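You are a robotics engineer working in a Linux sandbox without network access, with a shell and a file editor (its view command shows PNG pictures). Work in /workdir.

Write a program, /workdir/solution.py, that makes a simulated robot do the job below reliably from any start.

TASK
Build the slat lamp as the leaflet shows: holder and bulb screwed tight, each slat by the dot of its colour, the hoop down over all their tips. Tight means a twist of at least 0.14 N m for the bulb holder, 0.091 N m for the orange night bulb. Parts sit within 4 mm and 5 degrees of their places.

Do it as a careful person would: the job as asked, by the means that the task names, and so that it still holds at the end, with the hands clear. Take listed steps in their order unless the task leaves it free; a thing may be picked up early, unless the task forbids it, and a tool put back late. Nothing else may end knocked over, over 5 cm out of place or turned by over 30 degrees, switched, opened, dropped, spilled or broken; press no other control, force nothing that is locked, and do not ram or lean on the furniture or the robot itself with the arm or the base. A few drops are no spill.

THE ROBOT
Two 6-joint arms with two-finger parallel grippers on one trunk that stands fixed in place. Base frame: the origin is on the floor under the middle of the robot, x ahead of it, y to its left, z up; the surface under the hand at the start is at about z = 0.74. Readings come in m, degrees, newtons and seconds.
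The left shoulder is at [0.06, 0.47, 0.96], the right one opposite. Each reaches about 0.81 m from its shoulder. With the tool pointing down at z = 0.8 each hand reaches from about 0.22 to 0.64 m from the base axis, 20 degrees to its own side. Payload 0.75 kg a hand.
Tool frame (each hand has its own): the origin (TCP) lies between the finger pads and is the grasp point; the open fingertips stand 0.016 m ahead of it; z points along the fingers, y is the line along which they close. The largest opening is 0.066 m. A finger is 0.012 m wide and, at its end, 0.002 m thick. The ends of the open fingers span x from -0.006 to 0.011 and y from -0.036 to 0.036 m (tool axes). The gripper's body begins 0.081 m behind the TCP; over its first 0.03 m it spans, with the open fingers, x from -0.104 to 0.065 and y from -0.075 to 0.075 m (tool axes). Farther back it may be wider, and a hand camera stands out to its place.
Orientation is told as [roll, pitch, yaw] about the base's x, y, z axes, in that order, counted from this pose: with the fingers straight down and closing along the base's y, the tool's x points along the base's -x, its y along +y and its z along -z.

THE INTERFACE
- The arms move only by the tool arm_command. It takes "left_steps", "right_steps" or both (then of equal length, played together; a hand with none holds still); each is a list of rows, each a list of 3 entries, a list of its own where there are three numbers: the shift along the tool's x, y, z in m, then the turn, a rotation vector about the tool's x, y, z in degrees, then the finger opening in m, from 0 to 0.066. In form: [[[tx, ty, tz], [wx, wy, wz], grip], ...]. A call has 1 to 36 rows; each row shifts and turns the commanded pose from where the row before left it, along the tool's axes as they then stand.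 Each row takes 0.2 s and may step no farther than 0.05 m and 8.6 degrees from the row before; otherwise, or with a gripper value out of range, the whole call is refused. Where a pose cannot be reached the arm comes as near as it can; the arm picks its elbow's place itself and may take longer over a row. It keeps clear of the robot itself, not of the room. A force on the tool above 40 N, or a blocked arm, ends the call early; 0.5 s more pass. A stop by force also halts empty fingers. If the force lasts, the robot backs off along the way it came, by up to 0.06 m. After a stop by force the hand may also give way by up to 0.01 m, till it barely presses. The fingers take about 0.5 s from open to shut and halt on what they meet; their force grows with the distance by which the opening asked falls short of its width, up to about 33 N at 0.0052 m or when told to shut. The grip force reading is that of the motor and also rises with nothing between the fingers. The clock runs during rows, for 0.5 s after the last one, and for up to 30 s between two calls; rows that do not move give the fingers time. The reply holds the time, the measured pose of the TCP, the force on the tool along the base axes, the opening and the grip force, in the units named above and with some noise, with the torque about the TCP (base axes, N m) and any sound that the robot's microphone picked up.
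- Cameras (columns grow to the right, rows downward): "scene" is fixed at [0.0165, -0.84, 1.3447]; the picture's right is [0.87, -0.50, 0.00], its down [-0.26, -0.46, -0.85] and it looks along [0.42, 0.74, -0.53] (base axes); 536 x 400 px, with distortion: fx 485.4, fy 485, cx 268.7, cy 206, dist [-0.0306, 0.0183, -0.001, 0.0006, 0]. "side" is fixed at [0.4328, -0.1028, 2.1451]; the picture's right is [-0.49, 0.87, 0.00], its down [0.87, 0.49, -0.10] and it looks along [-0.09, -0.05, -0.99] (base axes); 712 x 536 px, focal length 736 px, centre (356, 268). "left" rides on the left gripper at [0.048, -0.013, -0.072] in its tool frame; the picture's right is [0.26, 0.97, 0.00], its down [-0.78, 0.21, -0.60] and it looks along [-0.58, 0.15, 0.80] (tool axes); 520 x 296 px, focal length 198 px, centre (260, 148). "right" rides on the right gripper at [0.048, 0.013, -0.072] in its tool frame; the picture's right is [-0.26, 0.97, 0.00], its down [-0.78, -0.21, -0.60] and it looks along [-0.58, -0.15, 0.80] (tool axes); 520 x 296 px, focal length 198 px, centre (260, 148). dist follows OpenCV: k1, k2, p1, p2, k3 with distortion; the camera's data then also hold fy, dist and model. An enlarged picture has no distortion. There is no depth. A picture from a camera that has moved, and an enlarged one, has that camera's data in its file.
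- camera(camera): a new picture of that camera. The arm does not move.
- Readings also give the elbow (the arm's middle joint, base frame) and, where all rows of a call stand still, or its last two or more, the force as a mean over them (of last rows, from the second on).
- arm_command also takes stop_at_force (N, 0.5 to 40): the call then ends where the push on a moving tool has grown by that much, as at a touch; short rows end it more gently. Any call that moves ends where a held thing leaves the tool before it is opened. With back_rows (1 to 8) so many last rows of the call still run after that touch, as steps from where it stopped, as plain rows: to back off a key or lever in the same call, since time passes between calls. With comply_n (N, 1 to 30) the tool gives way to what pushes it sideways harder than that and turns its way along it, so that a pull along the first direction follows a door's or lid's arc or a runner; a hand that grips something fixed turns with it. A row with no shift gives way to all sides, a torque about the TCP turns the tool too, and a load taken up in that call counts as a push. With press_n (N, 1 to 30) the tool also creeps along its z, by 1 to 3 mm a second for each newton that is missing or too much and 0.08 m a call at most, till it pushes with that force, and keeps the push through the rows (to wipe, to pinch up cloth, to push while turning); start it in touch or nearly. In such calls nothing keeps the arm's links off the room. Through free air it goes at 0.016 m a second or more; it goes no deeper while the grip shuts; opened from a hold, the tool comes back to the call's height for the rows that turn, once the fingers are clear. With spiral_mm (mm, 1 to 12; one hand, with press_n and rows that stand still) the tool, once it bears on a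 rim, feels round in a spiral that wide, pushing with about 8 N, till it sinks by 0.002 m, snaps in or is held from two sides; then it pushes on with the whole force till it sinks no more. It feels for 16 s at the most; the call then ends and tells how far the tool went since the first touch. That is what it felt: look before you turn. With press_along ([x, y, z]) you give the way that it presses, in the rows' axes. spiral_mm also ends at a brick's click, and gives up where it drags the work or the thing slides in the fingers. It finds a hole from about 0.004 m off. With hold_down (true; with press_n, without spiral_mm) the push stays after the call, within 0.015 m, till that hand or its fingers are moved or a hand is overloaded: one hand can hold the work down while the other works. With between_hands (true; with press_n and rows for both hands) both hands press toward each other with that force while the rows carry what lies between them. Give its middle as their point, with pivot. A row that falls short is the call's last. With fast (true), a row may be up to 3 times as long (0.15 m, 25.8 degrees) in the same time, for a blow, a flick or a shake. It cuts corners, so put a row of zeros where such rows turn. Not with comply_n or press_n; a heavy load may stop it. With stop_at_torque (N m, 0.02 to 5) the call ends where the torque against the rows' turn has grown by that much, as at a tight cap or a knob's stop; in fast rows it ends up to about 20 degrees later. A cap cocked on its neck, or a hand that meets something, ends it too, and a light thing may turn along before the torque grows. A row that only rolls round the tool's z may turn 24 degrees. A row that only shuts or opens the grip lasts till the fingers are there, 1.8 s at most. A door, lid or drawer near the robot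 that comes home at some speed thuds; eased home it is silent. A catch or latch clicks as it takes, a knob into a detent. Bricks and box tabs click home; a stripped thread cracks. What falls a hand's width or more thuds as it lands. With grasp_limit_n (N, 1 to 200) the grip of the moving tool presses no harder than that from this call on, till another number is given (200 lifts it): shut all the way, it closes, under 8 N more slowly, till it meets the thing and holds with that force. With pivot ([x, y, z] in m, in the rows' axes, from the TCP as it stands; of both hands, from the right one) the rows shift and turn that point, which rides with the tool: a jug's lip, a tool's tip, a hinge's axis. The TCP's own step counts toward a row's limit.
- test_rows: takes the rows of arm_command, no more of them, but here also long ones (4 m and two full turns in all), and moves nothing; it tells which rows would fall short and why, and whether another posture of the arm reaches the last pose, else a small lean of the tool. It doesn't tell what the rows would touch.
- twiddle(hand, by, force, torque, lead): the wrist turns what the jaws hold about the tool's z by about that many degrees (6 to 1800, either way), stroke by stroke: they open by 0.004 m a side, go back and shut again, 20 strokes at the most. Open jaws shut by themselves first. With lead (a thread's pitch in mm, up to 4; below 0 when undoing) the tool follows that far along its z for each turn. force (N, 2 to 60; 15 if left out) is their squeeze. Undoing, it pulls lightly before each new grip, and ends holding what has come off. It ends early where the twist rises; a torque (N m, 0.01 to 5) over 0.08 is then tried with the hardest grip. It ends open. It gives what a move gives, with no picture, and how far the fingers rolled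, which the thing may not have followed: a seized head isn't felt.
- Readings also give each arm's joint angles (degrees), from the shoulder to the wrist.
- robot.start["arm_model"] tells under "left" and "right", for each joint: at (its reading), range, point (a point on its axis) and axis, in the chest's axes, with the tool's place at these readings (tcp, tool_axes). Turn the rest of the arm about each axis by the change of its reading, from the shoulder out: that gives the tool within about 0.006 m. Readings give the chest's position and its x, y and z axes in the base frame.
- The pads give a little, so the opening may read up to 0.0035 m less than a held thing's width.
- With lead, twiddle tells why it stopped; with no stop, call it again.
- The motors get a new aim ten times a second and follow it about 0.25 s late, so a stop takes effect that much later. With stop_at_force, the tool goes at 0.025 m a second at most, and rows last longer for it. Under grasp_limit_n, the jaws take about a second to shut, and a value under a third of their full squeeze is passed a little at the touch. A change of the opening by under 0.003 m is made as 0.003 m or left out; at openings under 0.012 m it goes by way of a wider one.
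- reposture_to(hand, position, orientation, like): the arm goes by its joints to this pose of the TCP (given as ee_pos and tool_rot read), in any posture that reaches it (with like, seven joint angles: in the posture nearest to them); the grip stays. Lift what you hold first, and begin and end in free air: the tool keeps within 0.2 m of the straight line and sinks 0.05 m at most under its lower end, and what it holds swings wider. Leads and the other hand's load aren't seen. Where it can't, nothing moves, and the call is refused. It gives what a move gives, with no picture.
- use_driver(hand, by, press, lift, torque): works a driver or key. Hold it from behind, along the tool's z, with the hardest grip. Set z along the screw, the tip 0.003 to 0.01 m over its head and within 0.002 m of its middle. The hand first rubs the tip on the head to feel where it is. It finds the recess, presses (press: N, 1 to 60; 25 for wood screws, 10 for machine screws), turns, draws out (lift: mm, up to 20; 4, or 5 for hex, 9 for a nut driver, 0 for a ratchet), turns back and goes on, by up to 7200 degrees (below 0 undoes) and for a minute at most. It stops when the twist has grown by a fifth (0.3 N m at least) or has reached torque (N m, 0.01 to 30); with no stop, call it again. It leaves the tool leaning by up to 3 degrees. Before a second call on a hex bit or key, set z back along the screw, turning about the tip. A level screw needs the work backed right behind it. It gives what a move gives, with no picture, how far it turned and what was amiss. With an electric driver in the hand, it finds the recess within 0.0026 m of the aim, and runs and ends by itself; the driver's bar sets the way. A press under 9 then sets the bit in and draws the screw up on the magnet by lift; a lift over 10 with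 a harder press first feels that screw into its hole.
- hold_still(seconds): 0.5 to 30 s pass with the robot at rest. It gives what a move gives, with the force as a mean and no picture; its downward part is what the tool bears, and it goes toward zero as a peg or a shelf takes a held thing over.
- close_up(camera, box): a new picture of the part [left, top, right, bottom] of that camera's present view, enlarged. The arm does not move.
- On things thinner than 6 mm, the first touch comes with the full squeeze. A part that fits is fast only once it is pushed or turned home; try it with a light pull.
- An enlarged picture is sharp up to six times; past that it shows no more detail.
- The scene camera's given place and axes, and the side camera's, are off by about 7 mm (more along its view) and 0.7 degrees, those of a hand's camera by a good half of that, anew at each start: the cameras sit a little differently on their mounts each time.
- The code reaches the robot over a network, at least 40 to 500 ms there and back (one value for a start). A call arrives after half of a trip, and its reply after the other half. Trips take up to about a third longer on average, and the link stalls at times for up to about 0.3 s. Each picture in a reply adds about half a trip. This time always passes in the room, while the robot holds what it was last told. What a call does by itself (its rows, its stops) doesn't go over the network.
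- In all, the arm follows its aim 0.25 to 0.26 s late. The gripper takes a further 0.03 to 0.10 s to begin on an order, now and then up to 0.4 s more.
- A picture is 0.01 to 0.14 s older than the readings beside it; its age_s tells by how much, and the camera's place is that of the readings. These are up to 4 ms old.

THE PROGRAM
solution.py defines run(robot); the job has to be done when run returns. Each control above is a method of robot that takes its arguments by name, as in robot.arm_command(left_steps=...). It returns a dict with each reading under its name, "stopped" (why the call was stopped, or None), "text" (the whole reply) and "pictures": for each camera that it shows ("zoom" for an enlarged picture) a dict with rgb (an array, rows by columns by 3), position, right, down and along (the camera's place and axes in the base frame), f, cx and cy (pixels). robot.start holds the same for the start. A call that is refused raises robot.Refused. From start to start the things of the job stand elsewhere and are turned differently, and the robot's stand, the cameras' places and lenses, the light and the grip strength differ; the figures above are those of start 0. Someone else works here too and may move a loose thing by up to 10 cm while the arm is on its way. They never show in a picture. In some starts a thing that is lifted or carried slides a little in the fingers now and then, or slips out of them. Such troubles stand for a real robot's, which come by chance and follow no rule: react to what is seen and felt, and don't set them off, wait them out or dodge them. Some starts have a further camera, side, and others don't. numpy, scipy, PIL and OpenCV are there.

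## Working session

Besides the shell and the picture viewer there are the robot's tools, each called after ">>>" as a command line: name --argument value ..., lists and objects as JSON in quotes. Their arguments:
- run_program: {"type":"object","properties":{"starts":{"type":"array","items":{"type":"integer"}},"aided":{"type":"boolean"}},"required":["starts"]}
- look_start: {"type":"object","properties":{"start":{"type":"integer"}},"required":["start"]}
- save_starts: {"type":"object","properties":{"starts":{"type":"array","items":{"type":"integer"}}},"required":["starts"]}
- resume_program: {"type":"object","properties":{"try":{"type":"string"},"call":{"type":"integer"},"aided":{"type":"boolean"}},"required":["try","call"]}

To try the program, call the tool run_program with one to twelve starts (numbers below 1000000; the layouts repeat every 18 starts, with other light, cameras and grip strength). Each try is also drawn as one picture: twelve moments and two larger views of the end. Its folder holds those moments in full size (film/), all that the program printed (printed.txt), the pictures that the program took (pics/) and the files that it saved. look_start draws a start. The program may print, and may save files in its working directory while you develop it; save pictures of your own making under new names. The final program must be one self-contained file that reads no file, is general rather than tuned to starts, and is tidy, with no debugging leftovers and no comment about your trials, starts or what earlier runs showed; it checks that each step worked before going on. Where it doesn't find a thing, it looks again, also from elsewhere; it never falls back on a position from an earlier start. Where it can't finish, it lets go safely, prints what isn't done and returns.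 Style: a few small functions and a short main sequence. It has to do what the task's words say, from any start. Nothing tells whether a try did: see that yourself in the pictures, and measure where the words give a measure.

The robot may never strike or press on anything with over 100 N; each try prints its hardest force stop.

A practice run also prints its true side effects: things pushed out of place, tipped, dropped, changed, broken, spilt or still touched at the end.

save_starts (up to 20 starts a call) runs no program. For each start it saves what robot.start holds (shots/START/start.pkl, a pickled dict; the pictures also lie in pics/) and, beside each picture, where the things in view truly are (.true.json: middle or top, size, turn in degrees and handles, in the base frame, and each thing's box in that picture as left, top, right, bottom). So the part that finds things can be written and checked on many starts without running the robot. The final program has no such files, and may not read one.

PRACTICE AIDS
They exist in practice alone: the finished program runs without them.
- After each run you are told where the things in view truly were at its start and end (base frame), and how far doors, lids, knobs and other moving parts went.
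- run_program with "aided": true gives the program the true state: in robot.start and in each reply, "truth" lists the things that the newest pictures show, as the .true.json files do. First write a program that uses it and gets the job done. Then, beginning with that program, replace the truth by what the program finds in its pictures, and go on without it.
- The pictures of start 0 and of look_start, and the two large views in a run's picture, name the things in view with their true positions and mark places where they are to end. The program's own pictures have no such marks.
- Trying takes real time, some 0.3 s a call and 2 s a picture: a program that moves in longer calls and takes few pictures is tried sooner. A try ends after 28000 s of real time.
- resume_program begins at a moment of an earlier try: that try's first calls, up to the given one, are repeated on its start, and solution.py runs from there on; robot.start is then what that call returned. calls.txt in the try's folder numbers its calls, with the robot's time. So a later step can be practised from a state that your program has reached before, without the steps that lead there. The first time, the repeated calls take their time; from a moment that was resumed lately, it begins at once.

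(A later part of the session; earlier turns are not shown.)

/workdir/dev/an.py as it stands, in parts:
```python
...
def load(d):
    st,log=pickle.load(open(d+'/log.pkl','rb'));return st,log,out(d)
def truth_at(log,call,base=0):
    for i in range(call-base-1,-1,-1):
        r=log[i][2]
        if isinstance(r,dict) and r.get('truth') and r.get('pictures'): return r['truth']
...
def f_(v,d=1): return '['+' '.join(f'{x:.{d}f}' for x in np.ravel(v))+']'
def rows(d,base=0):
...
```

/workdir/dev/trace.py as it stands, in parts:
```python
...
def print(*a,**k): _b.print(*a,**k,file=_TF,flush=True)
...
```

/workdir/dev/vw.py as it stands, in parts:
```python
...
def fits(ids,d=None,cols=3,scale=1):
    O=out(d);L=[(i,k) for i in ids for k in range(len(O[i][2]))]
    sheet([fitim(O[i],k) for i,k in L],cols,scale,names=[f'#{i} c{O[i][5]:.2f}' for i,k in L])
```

```bash
cd /workdir && cut -c1-480 runs/037_start205/printed.txt | head -90
```

```text
[398.6 -34.8 781.0] gbrygbrygbry byrgbrgyybrg 95

@95 locate holder #14 c0.63 [1.5 -0.6 -0.8 -0.5 -0.2 0.0] ev-0.04 ev-0.14 -> [-26 -247 -15] [0.60 -0.80 0.00]
@103 locate bulb #17 c0.67 [0.2 -0.0 -1.2 -0.4 0.5 2.0] -> [37 -268 -18] [0.64 0.76 0.01]
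@109 locate hoop #19 c0.80 [-0.2 -0.3 -0.7 -0.7 -0.5 -1.9] -> [-28 261 -23] [-0.01 0.01 1.00]checkpoint found call 117

@117 take holder cream [-26 -247 -15] r cost 10 lean -55 w30 ->[0 0 6] #20 c0.63 [-0.1 0.3 0.1 0.1 0.2 0.0]
    desc True [0.4 0.5 21.5][0.1 0.3 11.9][-0.5 -0.1 4.2][0.2 -0.1 0.5] w29.0 lamp [-0.1 0.1 -0.0 -0.0 -0.0 -0.1]
    own #21 c0.65 [-0.3 0.2 0.9 0.1 0.5 -0.0]
    low True [-0.3 0.6 14.1][-0.3 0.5 10.2][0.4 0.1 7.2][0.3 -0.3 1.7][0.2 -0.1 -1.1] #22 c0.52 [-0.7 -0.3 -1.6 0.1 -0.3 0.1] lamp [0.7 -0.3 -0.2 -0.0 -0.0 -0.0]
    desc True [0.5 0.6 28.9][0.1 0.2 13.2][-0.0 -0.4 6.7][0.1 0.4 0.6]
 screw 1092 deg, med 0.06 [0.12 0.04 0.02 0.08 0.07 0.16 0.25 0.28]checkpoint holder call 259

@259 take bulb orange [37 -268 -18] r cost 12 lean -65 w26 ->[0 0 25] #23 c0.61 [-0.4 -1.1 -0.2 -0.4 0.4 0.0]
    desc True [0.3 0.8 20.4][0.5 -0.8 12.3][-0.3 0.0 5.4][-0.3 0.4 0.1] w24.0 lamp [0.0 0.0 0.0 -0.0 -0.0 -0.0]
    own #24 c0.47 [-7.4 -1.6 -0.9 -1.3 6.8 0.0]
    low False [-1.3 -0.1 24.9][0.4 1.1 23.3][-0.2 -0.4 17.8][0.1 -0.2 13.7][1.8 -0.4 10.1]Trying again: the bulb did not go all the way down.
 lamp [0.0 0.0 0.0 -0.0 -0.0 -0.0]
    own #25 c0.55 [-3.9 -0.8 1.9 -1.2 6.7 0.1]
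    low False [-0.8 0.4 25.3][0.2 1.1 22.0][0.4 0.1 19.0][0.2 -0.0 17.1][0.0 -0.3 12.6][3.1 -0.6 11.3]Trying again: the bulb did not go all the way down.
 lamp [0.0 0.0 0.0 -0.0 -0.0 -0.0]
    watch #26 c0.41 [0.0 0.0 0.0 -0.0 0.0 -0.0] #27 c0.75 [12.7 -0.2 2.2 -0.1 -16.6 -0.7]
    low True [1.6 1.1 24.6][-0.2 0.2 21.0][-0.5 -0.3 17.0][-0.4 -0.3 11.4][0.8 1.1 8.5][1.1 1.1 0.3] #28 c0.59 [-1.6 0.2 -2.1 0.4 0.1 0.0] lamp [0.3 -0.1 0.1 -0.0 -0.1 0.2]
    desc True [-0.1 -0.4 25.8][0.6 0.4 14.2][-0.6 -0.5 5.4][-0.2 0.5 1.3]
 screw 552 deg, med 0.05 [0.05 -0.01 0.04 0.04 0.08 0.17 0.22 0.25]checkpoint bulb call 371

@371 take slat green [-83 154 33] r cost 12 lean 20 w3 ->[48 -0 -16] #29 c0.83 [0.2 -0.9 0.0 -2.0 0.3 0.5]
    desc True [0.1 -1.1 23.4][-0.1 -1.7 8.0][-0.6 0.6 6.5][0.7 0.2 0.1] w2.2 lamp [-0.0 0.0 0.0 0.0 0.0 0.0]
    watch #30 c0.87 [0.5 -1.0 2.9 -0.5 -0.3 -0.3]
    low False [0.5 -1.9 23.8][-1.7 0.9 22.9][-0.3 -0.2 21.3][3.1 2.7 18.5][4.1 4.2 18.6]Trying again: the slat did not go all the way down.
 lamp [-0.0 0.0 0.0 0.0 0.0 0.0]
    watch #31 c0.88 [-1.2 0.3 -0.0 0.2 1.1 -0.2]
    low True [0.4 1.1 30.2][-0.4 -0.0 23.6][-0.4 -0.5 20.1][0.4 0.4 14.9][0.2 0.4 8.6][0.2 0.5 3.3][1.2 3.5 2.2][1.8 5.1 2.1] #32 c0.85 [0.1 0.8 0.3 -1.9 -0.3 -0.1]
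@415 take slat blue [54 155 33] l cost 12 lean 15 w3 ->[42 24 -16] #33 c0.87 [0.3 -1.7 0.0 -2.3 -0.1 -0.6]
    desc True [0.7 -1.8 22.4][-0.6 -0.5 13.2][0.1 -0.1 5.6][0.4 0.0 -0.7] w2.2 lamp [-0.8 0.4 0.7 0.1 0.1 -0.9]
    own #34 c0.84 [-0.2 -0.4 0.7 -0.1 0.7 -0.5]
    low False [-1.4 2.5 27.6][1.3 -1.5 28.8][0.4 -1.1 20.3][-1.4 1.1 15.6][-0.2 0.8 17.7][0.9 -0.4 15.4][1.5 -2.0 12.5]Trying again: the slat did not go all the way down.
 lamp [-0.0 0.0 0.0 -0.0 -0.0 0.0]
    own #35 c0.84 [3.0 0.4 0.4 0.2 -1.5 -0.3]
    low False [0.1 0.1 26.2][-0.2 0.2 24.5][-0.5 0.2 18.9][-0.1 -0.7 16.2][1.4 -2.4 14.9]Trying again: the slat did not go all the way down.
 lamp [-0.0 0.0 0.0 -0.0 -0.0 0.0]
    watch  !find_route@448: there is no free way for the right arm
Trying again: there is no free way for the right arm.
 lamp [-0.6 0.4 0.1 -0.0 0.0 0.2]
    own #36 c0.85 [3.2 0.0 0.4 -0.0 -1.7 -0.1]
    low True [0.4 1.9 26.6][-0.2 -0.4 22.5][0.2 -1.2 22.8][-0.5 -0.1 19.2][-0.5 0.4 12.6][0.1 -0.0 8.5][-0.3 0.2 1.0][0.5 -1.0 0.6][1.4 -2.0 0.5] #37 c0.85 [0.0 -0.1 0.3 -0.2 0.3 -0.2]
@464 take slat yellow [-128 154 32] r cost 11 lean 15 w3 ->[42 -24 -16] #38 c0.87 [0.5 1.4 -0.0 2.0 0.0 -0.1]
    desc True [1.4 1.5 24.1][-0.2 -1.7 11.7][-0.0 0.6 5.0][0.2 -0.2 0.1] w2.2 lamp [0.0 0.0 0.0 -0.0 -0.0 0.0]
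    own #39 c0.87 [-0.4 0.0 0.4 -0.1 0.4 0.3]
    low True [1.3 0.2 27.6][-0.6 -0.1 23.4][-0.4 1.6 21.4][-0.2 -0.9 19.0][0.3 -0.2 19.2][-0.2 -0.1 14.4][-0.2 0.4 8.8][-0.0 0.6 3.7][0.1 0.4 -0.0] #40 c0.85 [-0.4 0.3 -0.1 0.2 0.7 -0.3]
@493 take slat red [-37 154 32] l cost 11 lean 10 w3 ->[24 42 -16] #41 c0.84 [0.4 -2.4 0.0 -2.2 -0.2 0.2]
    desc True [1.8 -2.5 23.3][-0.2 -0.1 12.8][-0.8 0.1 4.5][-0.1 -0.4 0.2] w2.2 lamp [0.0 0.0 0.0 -0.0 -0.0 0.0]
    own #42 c0.88 [-2.7 0.2 0.6 0.1 1.6 -0.4]
    low True [2.0 -0.1 25.7][-0.1 -1.2 23.7][-0.2 -1.0 22.0][-0.1 -0.9 21.7][0.5 0.2 18.7][-0.2 1.1 10.7][-0.2 0.4 5.6][-0.4 0.4 0.2] #43 c0.85 [-2.8 -0.5 1.8 -1.0 2.5 -0.1]
@519 take slat red [24 41 48] l cost 11 lean 10 w3 ->[24 42 -16] #44 c0.88 [0.1 0.1 0.0 0.1 -0.0 0.1]
    desc True [-0.7 -1.1 22.6][0.3 0.9 11.8][-0.5 1.5 1.4][0.5 -0.5 1.3] w2.2 lamp [0.0 0.0 0.0 -0.0 -0.0 0.0]
    own #45 c0.88 [3.7 0.4 0.3 0.1 -1.8 -0.3]
    low False [0.5 -0.3 25.2][-0.7 0.7 22.2][-0.8 0.9 19.2][-0.6 0.8 18.5][0.0 -0.7 20.6][1.8 -2.8 18.1][4.0 -4.9 17.7]Trying again: the slat did not go all the way down.
 lamp [0.0 0.0 0.0 -0.0 -0.0 0.0]
    own #46 c0.88 [2.2 -0.6 0.4 -0.2 -0.8 -0.2]
    low False [-1.4 1.5 25.6][-0.4 0.3 22.4][0.2 0.0 20.5][3.0 -3.5 18.0][4.6 -5.2 17.8]Trying again: the slat did not go all the way down.
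 lamp [0.0 0.0 0.0 -0.0 -0.0 0.0]
    watch #47 c0.90 [2.1 -0.1 1.1 -0.1 -2.3 -0.1]
    low True [2.0 -0.4 33.4][0.1 -0.6 22.4][-1.1 0.7 18.7][-0.7 0.5 18.7][1.9 -2.0 17.2][2.4 -1.8 11.2][2.4 -1.4 4.9][3.0 -2.1 2.9][4.5 -3.4 2.8] #48 c0.86 [-2.6 0.5 2.2 -0.2 2.8 -0.2]
@569 take slat red [23 41 49] l cost 11 lean 10 w3 ->[24 42 -16] #49 c0.88 [-0.2 -0.7 0.0 -0.4 -0.1 -0.1]
    desc True [-0.3 -0.7 23.3][-0.2 -0.7 13.8][0.5 0.5 4.7][-0.2 1.2 -3.9] w2.2 lamp [0.0 0.0 0.0 -0.0 -0.0 0.0]
    own #50 c0.88 [2.9 0.9 0.3 0.3 -1.7 -0.4]
    low True [-0.3 0.4 26.4][0.8 -1.6 25.9][0.4 -1.0 21.5][0.3 -0.7 19.9][-0.2 0.1 12.8][-0.7 0.4 5.8][0.2 -0.4 2.3][1.7 -1.8 2.0][2.6 -2.4 1.9] #51 c0.88 [-2.0 -0.8 1.3 -0.6 2.6 -0.7]
@592 take slat yellow [9 155 32] l cost 10 lean 5 w3 ->[-0 48 -16] #52 c0.89 [0.4 -2.5 0.0 -2.2 -0.2 0.0]
    desc True [0.1 1.0 20.8][0.5 -0.5 13.1][-0.5 0.2 5.0][-0.1 0.2 0.3] w2.2 lamp [-0.3 0.4 -0.6 -0.1 -0.1 0.5]
    own #53 c0.87 [-1.4 0.6 0.4 0.3 0.8 -0.3]
    low False [-0.4 0.3 25.7][-0.4 -0.0 23.8][0.1 -0.5 20.4][1.2 -2.3 15.7][2.1 -2.5 12.9]Trying again: the slat did not go all the way down.
 lamp [0.0 0.0 -0.1 0.0 0.0 0.0]
    own #54 c0.87 [2.2 -0.4 0.3 -0.2 -0.7 -0.2]
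    low False [-0.4 2.4 24.4][-0.3 0.2 22.9][0.1 -0.2 21.6][0.4 -0.9 19.1][-0.3 0.2 19.0][1.0 -1.5 15.8][2.0 -3.2 15.2]Trying again: the slat did not go all the way down.
 lamp [-0.1 -0.1 0.2 -0.0 -0.1 -0.0]
    watch #55 c0.90 [0.9 -0.5 2.1 -0.3 -0.9 -0.2]
    low True [-1.7 2.1 23.7][-0.3 -0.2 23.7][1.1 -1.4 20.2][1.1 -0.9 19.8][0.3 -0.7 19.4][-0.3 1.6 11.8][-0.3 1.9 5.8][-0.3 1.0 2.5][0.4 -0.4 2.3][1.2 -1.4 2.2] #56 c0.86 [-0.1 0.1 0.9 0.1 0.5 -0.8]
@645 take slat green [100 156 32] l cost 10 lean 5 w3 ->[-24 42 -16] #57 c0.87 [0.0 -2.8 0.0 -2.1 -0.4 -0.1]
    desc True [0.0 0.4 20.4][0.5 -0.1 13.0][0.5 -0.3 6.1][-0.3 0.4 -0.3] w2.2 lamp [-0.1 0.1 -0.4 0.1 0.1 0.0]
    own #58 c0.83 [-0.7 0.6 0.6 0.3 0.8 -0.5]
    low True [-1.0 1.9 23.3][-0.0 0.9 22.1][0.2 -0.2 20.7][-0.9 -0.5 15.0][0.4 -2.7 11.9][0.3 -2.8 6.1][0.4 -2.4 1.4][1.0 -3.2 0.3] #59 c0.85 [0.1 0.0 1.0 -0.0 0.4 -0.4]
@670 take slat green [12 -155 33] r cost 8 lean 5 w3 ->[-24 -42 -16] #60 c0.84 [-0.8 -2.7 0.0 -2.3 0.0 0.1]
    desc True [0.6 0.8 23.8][0.5 0.6 11.3][-0.8 -0.2 4.7][0.0 0.1 0.0] w2.2 lamp [-0.0 0.0 -0.0 0.0 0.0 -0.0]
    own #61 c0.84 [1.4 0.4 0.3 0.3 -1.1 -0.0]
    low True [1.4 3.2 26.9][0.1 -0.6 21.2][0.9 -0.0 15.2][0.4 0.2 9.7][0.1 -0.4 3.6][0.8 0.3 0.5][1.7 1.8 0.4] #62 c0.83 [-0.0 0.3 1.2 2.1 -0.1 0.6]
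@694 take slat blue [-34 -155 33] r cost 9 lean 5 w3 ->[-0 -48 -16] #63 c0.85 [-0.9 -2.5 -0.0 -2.2 -0.1 0.0]
    desc True [-0.6 -0.2 21.4][0.4 -0.3 10.4][0.1 -0.1 5.9][0.2 0.2 -0.7] w2.2 lamp [-0.0 0.0 -0.0 0.0 0.0 -0.0]
    own #64 c0.85 [1.1 0.4 0.3 0.2 -0.8 0.3]
    low True [0.3 -0.3 26.0][-0.1 -0.4 23.3][0.1 0.7 21.1][1.4 2.4 15.6][0.7 1.0 8.0][1.2 1.3 3.0][1.0 1.3 0.6][2.3 2.8 0.6] #65 c0.86 [0.3 0.3 0.5 -0.2 -0.1 0.4]
```

```bash
cd /workdir && cut -c1-520 runs/038_start220/trace.txt | head -50
```

```text
checkpoint found call 87

F 200
@87 take slat green [-83 155 33] r cost 9 lean 15 w3 ->[48 0 -16] #12 c0.86 [-0.9 0.0 0.0 -0.2 -0.2 0.9]
    desc True [-1.2 0.2 20.3][0.3 -0.9 10.8][0.3 0.3 8.5][0.4 0.3 1.4] w2.1 dots4/0.0 lamp [-0.4 0.1 0.0 -0.0 0.0 0.0]
    own #13 c0.87 [-0.2 0.3 0.5 0.1 -0.0 0.5]
    low 17.0 [-0.1 -0.1 25.7][0.9 0.9 24.7][-0.4 -0.4 19.2][-0.1 -0.4 14.7][0.3 -0.2 12.9][0.5 -0.2 11.6]~[2.5 1.6 13.1][2.3 1.6 13.1]~[3.2 3.3 17.0][1.4 1.3 19.4] rot [-0.1 0.0 0.1] [-1.0 -0.5 0.2]Trying again: the slat did not go all the way down.
 dots3/0.0 lamp [-0.1 0.3 -0.1 0.0 -0.0 0.1]
    own #14 c0.87 [-1.4 0.5 0.1 0.2 0.8 -0.0]
    low 18.7 [0.3 -0.4 25.2][-0.3 -0.5 23.8][0.2 0.9 20.5][0.7 0.6 20.9][-0.2 -0.7 18.2][0.4 0.0 14.9][-0.2 -0.1 11.3][-0.0 0.1 7.5][0.1 0.3 4.9][-0.0 0.0 2.7][-0.0 0.3 1.4]~[1.5 3.5 7.4][0.2 2.6 10.9]~[3.7 2.6 18.7][2.5 2.5 28.0] rot [-0.2 0.2 -0.1] [-1.2 -1.0 0.3]Trying again: the slat did not go all the way down.
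 dots3/0.0 lamp [0.7 0.1 0.0 0.0 -0.0 0.2]
    watch dots8/0.1 route 4s #15 c0.87 [-2.7 1.2 -5.1 0.6 1.6 -0.1]
    low 14.1 [-1.2 -0.5 24.2][-0.2 -0.4 24.0][1.1 0.3 22.1][-0.1 -0.4 18.1][-0.7 -0.3 13.2][0.6 1.4 12.5]~[1.0 3.1 14.1][0.9 3.0 14.1]~[0.1 3.3 14.1][-0.0 3.3 14.2] rot [-0.0 -0.1 -0.5] [-0.8 -0.6 -0.8]Trying again: the slat did not go all the way down.
 dots3/0.0 lamp [-0.1 -0.1 -0.1 -0.0 0.0 -0.1]
    own #16 c0.85 [-1.7 -2.2 0.6 -0.9 0.4 0.4]
    low -1.2 [-0.2 0.3 26.3][-0.1 -0.5 21.9][0.6 0.2 20.9][0.6 0.5 14.3][0.7 1.7 11.4][0.7 1.9 8.6][0.9 1.9 6.3][0.4 1.5 2.2][0.4 1.5 -1.2] rot [0.2 0.0 -0.0] [-0.3 -0.2 -0.3] #17 c0.86 [-0.1 0.1 -0.1 0.0 0.1 0.1]
F 6
@171 take slat blue [55 156 33] l cost 16 lean 35 w3 ->[42 24 -16] #18 c0.89 [-0.1 -0.9 0.0 -0.8 -0.3 -0.6]
    desc True [1.2 -1.1 22.3][0.2 0.1 14.1][-0.1 0.1 5.1][0.5 -0.1 -0.1] w2.1 dots2/0.0 lamp [0.3 0.1 0.1 0.0 -0.0 -0.0]
    watch dots5/0.1 #19 c0.88 [-2.2 0.5 -0.6 0.2 1.3 -0.1]
    low -2.9 [0.5 1.0 25.6][-0.6 -1.5 23.4][0.2 -0.7 22.3][1.1 -1.0 22.3][0.5 -0.1 19.7][0.7 -0.7 15.4][1.1 -0.7 12.8][0.7 -0.2 9.4][0.6 -0.1 6.5][0.9 -0.4 4.0][1.1 -0.6 3.0]~[1.3 0.1 -2.9] rot [0.1 -0.2 0.6] [0.2 0.0 0.7] #20 c0.88 [-0.0 0.4 0.5 -0.4 0.1 -0.4]
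F 2.5
@206 take slat yellow [9 155 33] r cost 16 lean 35 w3 ->[42 -24 -16] #21 c0.92 [-0.2 0.6 0.0 -0.5 -0.1 0.2]
    desc True [0.6 0.6 22.4][-0.3 -0.7 10.2][-1.4 0.2 5.0][0.4 -0.9 1.2] w2.1 dots1/0.0 lamp [-0.3 -0.1 0.0 -0.0 0.0 0.0]
    watch dots6/0.1 #22 c0.91 [1.1 0.3 -0.9 0.1 -0.4 0.1]
    low -0.6 [-0.3 0.6 24.7][-0.1 -0.2 23.9][-0.2 -0.5 20.1][1.6 1.3 14.4][1.8 1.7 10.4][1.3 1.8 5.8][1.1 2.0 1.2][1.7 2.4 -0.6] rot [0.5 0.3 0.1] [0.1 -0.4 -0.4] #23 c0.91 [-0.1 0.1 0.1 0.1 -0.1 0.5]
F 200
@241 take slat red [-37 155 33] r cost 15 lean 30 w3 ->[24 42 -16] #24 c0.86 [-0.8 -0.1 -0.0 -0.7 -0.4 0.2]
    desc True [0.1 0.6 20.7][0.0 -0.3 13.1][0.5 -0.1 5.1][-0.1 0.3 0.9] w2.1 dots3/0.0 lamp [0.7 -0.3 0.0 0.0 0.0 0.0]
    watch dots3/0.0 #25 c0.90 [-0.0 0.5 -2.2 0.2 0.0 -0.0]
    low -0.4 [0.7 -1.7 24.2][0.7 0.3 23.2][0.6 0.7 22.9][-0.4 -0.0 19.7][0.4 1.1 15.1][0.3 0.8 10.8][0.3 0.9 7.0][-0.3 0.5 2.4][0.2 0.8 -0.4] rot [-0.2 -0.1 -0.4] [-0.2 -0.1 -0.3] #26 c0.86 [0.0 0.7 0.1 -1.8 -0.2 0.2]
F 6
@275 take slat yellow [-129 155 33] r cost 9 lean 10 w3 ->[0 48 -16] #27 c0.89 [0.9 0.2 -0.0 0.7 0.3 0.2]
    desc True [-0.6 0.8 21.1][-0.6 0.1 13.0][0.8 -1.1 4.2][0.5 0.5 1.6][0.3 0.4 1.1] w2.1 dots4/0.0 lamp [-0.5 0.2 0.2 0.0 0.0 -0.1]
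    own #28 c0.86 [0.7 -0.1 0.4 -0.1 -0.1 0.5]
    low 0.2 [-0.2 0.0 25.1][-0.1 0.1 23.4][0.2 0.8 19.8][0.2 0.3 13.7][-0.1 -0.0 8.3][0.5 0.4 4.1][0.3 0.5 0.2] rot [0.1 -0.3 0.2] [-0.1 -0.2 0.1] #29 c0.86 [0.1 -0.2 0.8 0.1 -0.0 0.8]
F 2.5
@301 take slat green [13 -155 32] r cost 9 lean 5 w3 ->[-24 42 -16] #30 c0.86 [-0.3 -1.3 0.0 -1.9 0.0 0.8]
    desc True [0.1 -0.2 20.7][0.2 -0.0 13.7][-0.6 0.6 5.4][0.5 0.0 -0.4] w2.1 dots6/0.0 lamp [0.0 -0.1 0.0 -0.0 -0.0 0.0]
    own #31 c0.84 [1.3 0.2 0.5 0.1 -0.9 0.6]
    low 2.0 [1.4 1.8 26.3][0.1 -0.1 23.7][0.5 0.4 21.3][-0.4 -0.5 12.6][-0.2 -0.2 7.1][-1.0 -0.7 3.0][0.1 0.6 3.6]~[-1.1 0.2 2.4][-1.1 0.2 2.5]~[-1.0 0.5 2.0][-1.1 0.7 2.1] rot [0.4 -0.5 -0.3] [0.8 -1.1 -0.8] #32 c0.87 [-0.0 0.2 0.6 -0.0 0.3 0.6]
F 200
@330 take slat green [101 156 32] l cost 16 lean 50 w3 ->[-24 -42 -16] #33 c0.91 [-0.5 -1.4 0.1 -1.3 -0.3 -0.5]
    desc True [1.3 -1.6 24.6][-1.1 -0.6 11.7][-1.2 0.2 3.2][0.2 -0.1 -0.3] w2.1 lamp [-0.0 0.0 0.0 -0.0 -0.0 0.0]
    watch dots5/0.1 #34 c0.74 [1.4 0.5 -1.5 0.2 0.1 0.1]
    low -2.2 [-1.2 2.5 18.8][1.1 -2.2 29.8][1.0 -1.5 24.1][-0.5 -0.0 19.1][0.4 -1.2 15.8][0.6 -1.1 12.3][1.1 -0.4 7.1][0.9 -0.2 2.1][1.2 -0.1 -2.2] rot [0.3 0.2 0.4] [0.6 0.4 0.5] #35 c0.89 [0.2 -0.1 -0.3 1.3 0.5 -0.6]
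F 6
@362 take slat blue [-126 -156 32] r cost 10 lean -0 w3 ->[-0 -48 -16] #36 c0.88 [0.9 0.7 0.0 1.0 -0.2 0.7]
    desc True [-0.6 0.3 21.6][-0.1 1.0 12.8][0.6 -0.4 4.3][-0.2 -0.3 -0.3] w2.1 dots3/0.0 lamp [0.6 0.5 -0.2 0.0 -0.0 -0.3]
    own #37 c0.85 [-0.4 -0.6 0.4 -0.2 0.4 0.5]
```

```bash
cd /workdir && cut -c1-420 runs/038_start220/trace.txt | tail -28; cat runs/038_start220/printed.txt | head; cd dev && python3 - <<'E'
from an import *
R=rows('/workdir/runs/038_start220')
for r in R:
    if r['kind']=='check': print(r['i'],round(r['o'][5],2),f_(r['err']),r['t']['centre'],r['ttilt'])
st,log,O=load('/workdir/runs/038_start220')
for t in truth_at(log,len(log)): print(t['name'],t['centre'],t.get('tilt'))
E
```

```text
    watch dots5/0.1 #34 c0.74 [1.4 0.5 -1.5 0.2 0.1 0.1]
    low -2.2 [-1.2 2.5 18.8][1.1 -2.2 29.8][1.0 -1.5 24.1][-0.5 -0.0 19.1][0.4 -1.2 15.8][0.6 -1.1 12.3][1.1 -0.4 7.1][0.9 -0.2 2.1][1.2 -0.1 -2.2] rot [0.3 0.2 0.4] [0.6 0.4 0.5] #35 c0.89 [0.2 -0.1 -0.3 1.3 0.5 -0.6]
F 6
@362 take slat blue [-126 -156 32] r cost 10 lean -0 w3 ->[-0 -48 -16] #36 c0.88 [0.9 0.7 0.0 1.0 -0.2 0.7]
    desc True [-0.6 0.3 21.6][-0.1 1.0 12.8][0.6 -0.4 4.3][-0.2 -0.3 -0.3] w2.1 dots3/0.0 lamp [0.6 0.5 -0.2 0.0 -0.0 -0.3]
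    own #37 c0.85 [-0.4 -0.6 0.4 -0.2 0.4 0.5]
    low -0.1 [-1.1 0.1 25.7][0.4 1.0 23.4][1.4 0.4 21.5][-0.1 0.6 19.6][-0.3 0.3 13.6][0.5 0.4 8.7][0.1 -0.3 2.9][1.0 0.7 -0.1] rot [-0.0 -0.0 -0.0] [-0.4 0.5 -0.1] #38 c0.88 [-0.0 0.1 0.4 -0.1 0.2 0.2]
F 2.5
@391 take slat red [105 -154 33] r cost 9 lean 5 w3 ->[24 -42 -16] #39 c0.89 [0.3 0.6 0.0 2.1 -0.2 0.5]
    desc True [0.4 0.7 23.9][0.9 1.2 13.0][-0.3 -0.2 4.9][0.3 -0.6 0.6] w2.1 dots2/0.0 lamp [-0.2 -0.3 -0.1 0.0 0.0 -0.0]
    own #40 c0.88 [1.8 -0.1 0.5 -0.1 -0.2 0.6]
    low -1.2 [-0.9 -0.7 24.4][-0.1 0.4 22.8][-0.4 0.4 21.7][0.7 0.1 19.0][2.2 1.5 15.5][1.6 1.4 11.7][1.9 1.7 8.2][1.4 1.1 4.6][1.9 1.5 3.2]~[-0.3 1.8 -1.2] rot [0.2 -0.3 -0.5] [0.2 0.1 -0.5] #41 c0.88 [-0.2 -1.6 1.6 -0.8 3.5 1.5]
F 200
@419 take slat blue [-33 -155 33] r cost 9 lean 5 w3 ->[-42 24 -16] #42 c0.87 [-0.3 -0.5 0.0 -2.2 0.1 0.5]
    desc True [0.2 0.1 20.3][-1.1 0.1 13.2][0.3 0.2 5.2][-0.2 -0.3 -0.3] w2.1 dots2/0.0 lamp [-0.2 0.1 0.3 0.0 0.0 0.0]
    own #43 c0.86 [0.5 0.6 0.6 0.3 -0.5 0.7]
    low -0.1 [0.2 0.8 25.6][1.6 1.2 22.9][-0.1 0.0 20.8][-0.5 -0.2 12.5][-0.6 -0.2 6.9][-0.4 -0.2 2.5][0.4 1.1 -0.1] rot [0.2 0.3 -0.2] [-0.1 -0.6 -0.4] #44 c0.86 [-0.1 0.2 1.6 1.0 -0.3 0.6]
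F 6
@445 take slat red [-79 -155 32] r cost 10 lean 5 w3 ->[-48 -0 -16] #45 c0.88 [-0.7 -0.2 -0.0 -1.9 -0.1 0.3]
    desc True [-0.3 0.1 21.1][-0.3 -0.4 11.8][0.0 -0.1 5.6][0.0 -0.3 0.2] w2.1 dots3/0.1 lamp [0.3 -0.4 -0.3 -0.0 -0.0 -0.2]
    own #46 c0.84 [0.5 0.4 0.6 0.2 -0.8 0.6]
    low 0.3 [0.2 1.5 26.3][0.9 0.8 24.2][0.0 -0.6 20.2][1.0 0.4 14.7][0.3 0.2 9.8][0.3 0.1 4.8][0.4 0.2 0.3] rot [-0.2 -0.2 -0.4] [-0.5 -0.3 -0.6] #47 c0.87 [-0.1 0.4 0.4 0.0 -0.1 0.2]
F 2.5
@470 take slat yellow [59 -154 33] r cost 10 lean 5 w3 ->[-42 -24 -16] #48 c0.87 [0.2 0.5 0.0 2.3 -0.1 0.2]
    desc True [1.6 -0.0 22.2][-0.3 -0.4 13.4][0.2 0.2 4.9][-0.5 0.5 -0.4] w2.1 dots1/0.0 lamp [0.3 0.1 0.1 0.0 0.0 0.0]
    own #49 c0.82 [0.1 -0.1 0.4 -0.1 0.5 0.5]
    low 0.4 [-0.7 0.5 26.0][0.7 0.7 24.2][1.6 0.9 20.9][-0.2 -0.6 18.4][-0.9 -0.7 12.7][-0.2 -0.0 8.0][-0.5 0.0 3.5][0.1 1.1 0.4] rot [-0.0 0.1 -0.2] [0.4 0.2 -0.5] #50 c0.85 [-0.0 -0.7 1.8 -0.5 0.2 1.0]
DONE 495
17 0.86 [4.2 7.0 0.3] [0.503, -0.09, 0.827] 0
20 0.88 [3.1 6.7 1.0] [0.497, -0.066, 0.827] 0
23 0.91 [4.0 6.8 0.5] [0.497, -0.114, 0.827] 0
26 0.86 [4.4 6.4 0.6] [0.48, -0.046, 0.827] 2
29 0.86 [3.6 6.7 1.5] [0.455, -0.042, 0.827] 0
32 0.87 [3.0 5.8 1.3] [0.432, -0.048, 0.827] 0
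35 0.89 [4.0 6.1 0.3] [0.432, -0.13, 0.827] 2
38 0.88 [5.0 6.5 0.8] [0.455, -0.138, 0.827] 0
41 0.88 [7.6 6.8 -13.2] [0.473, -0.133, 0.842] 8
44 0.86 [3.4 5.4 2.3] [0.415, -0.066, 0.827] 1
47 0.87 [3.4 4.8 0.8] [0.408, -0.089, 0.827] 0
50 0.85 [4.6 4.8 2.3] [0.414, -0.113, 0.827] 0
shade slat [0.408, -0.089, 0.827] 0
shade slat [0.456, -0.041, 0.827] 0
shade slat [0.432, -0.048, 0.827] 0
shade slat [0.497, -0.066, 0.827] 0
shade slat [0.481, -0.046, 0.827] 2
shade slat [0.414, -0.113, 0.827] 0
shade slat [0.432, -0.129, 0.827] 2
shade slat [0.453, -0.139, 0.828] 3
shade slat [0.473, -0.133, 0.842] 8
shade slat [0.498, -0.114, 0.827] 0
shade slat [0.504, -0.09, 0.827] 0
shade slat [0.415, -0.066, 0.827] 1
grooved hoop [0.407, 0.17, 0.758] 0
bulb holder [0.443, -0.312, 0.765] 90
orange night bulb [0.479, -0.366, 0.763] 89
slotted lamp base [0.456, -0.089, 0.771] 0
```

```bash
cd /workdir/dev && rm -f ../m.png && python3 - <<'E'
from an import *
fits([40,41,38,44],'/workdir/runs/038_start220',cols=2,scale=1.5)
E
```

```text
(no output)
```

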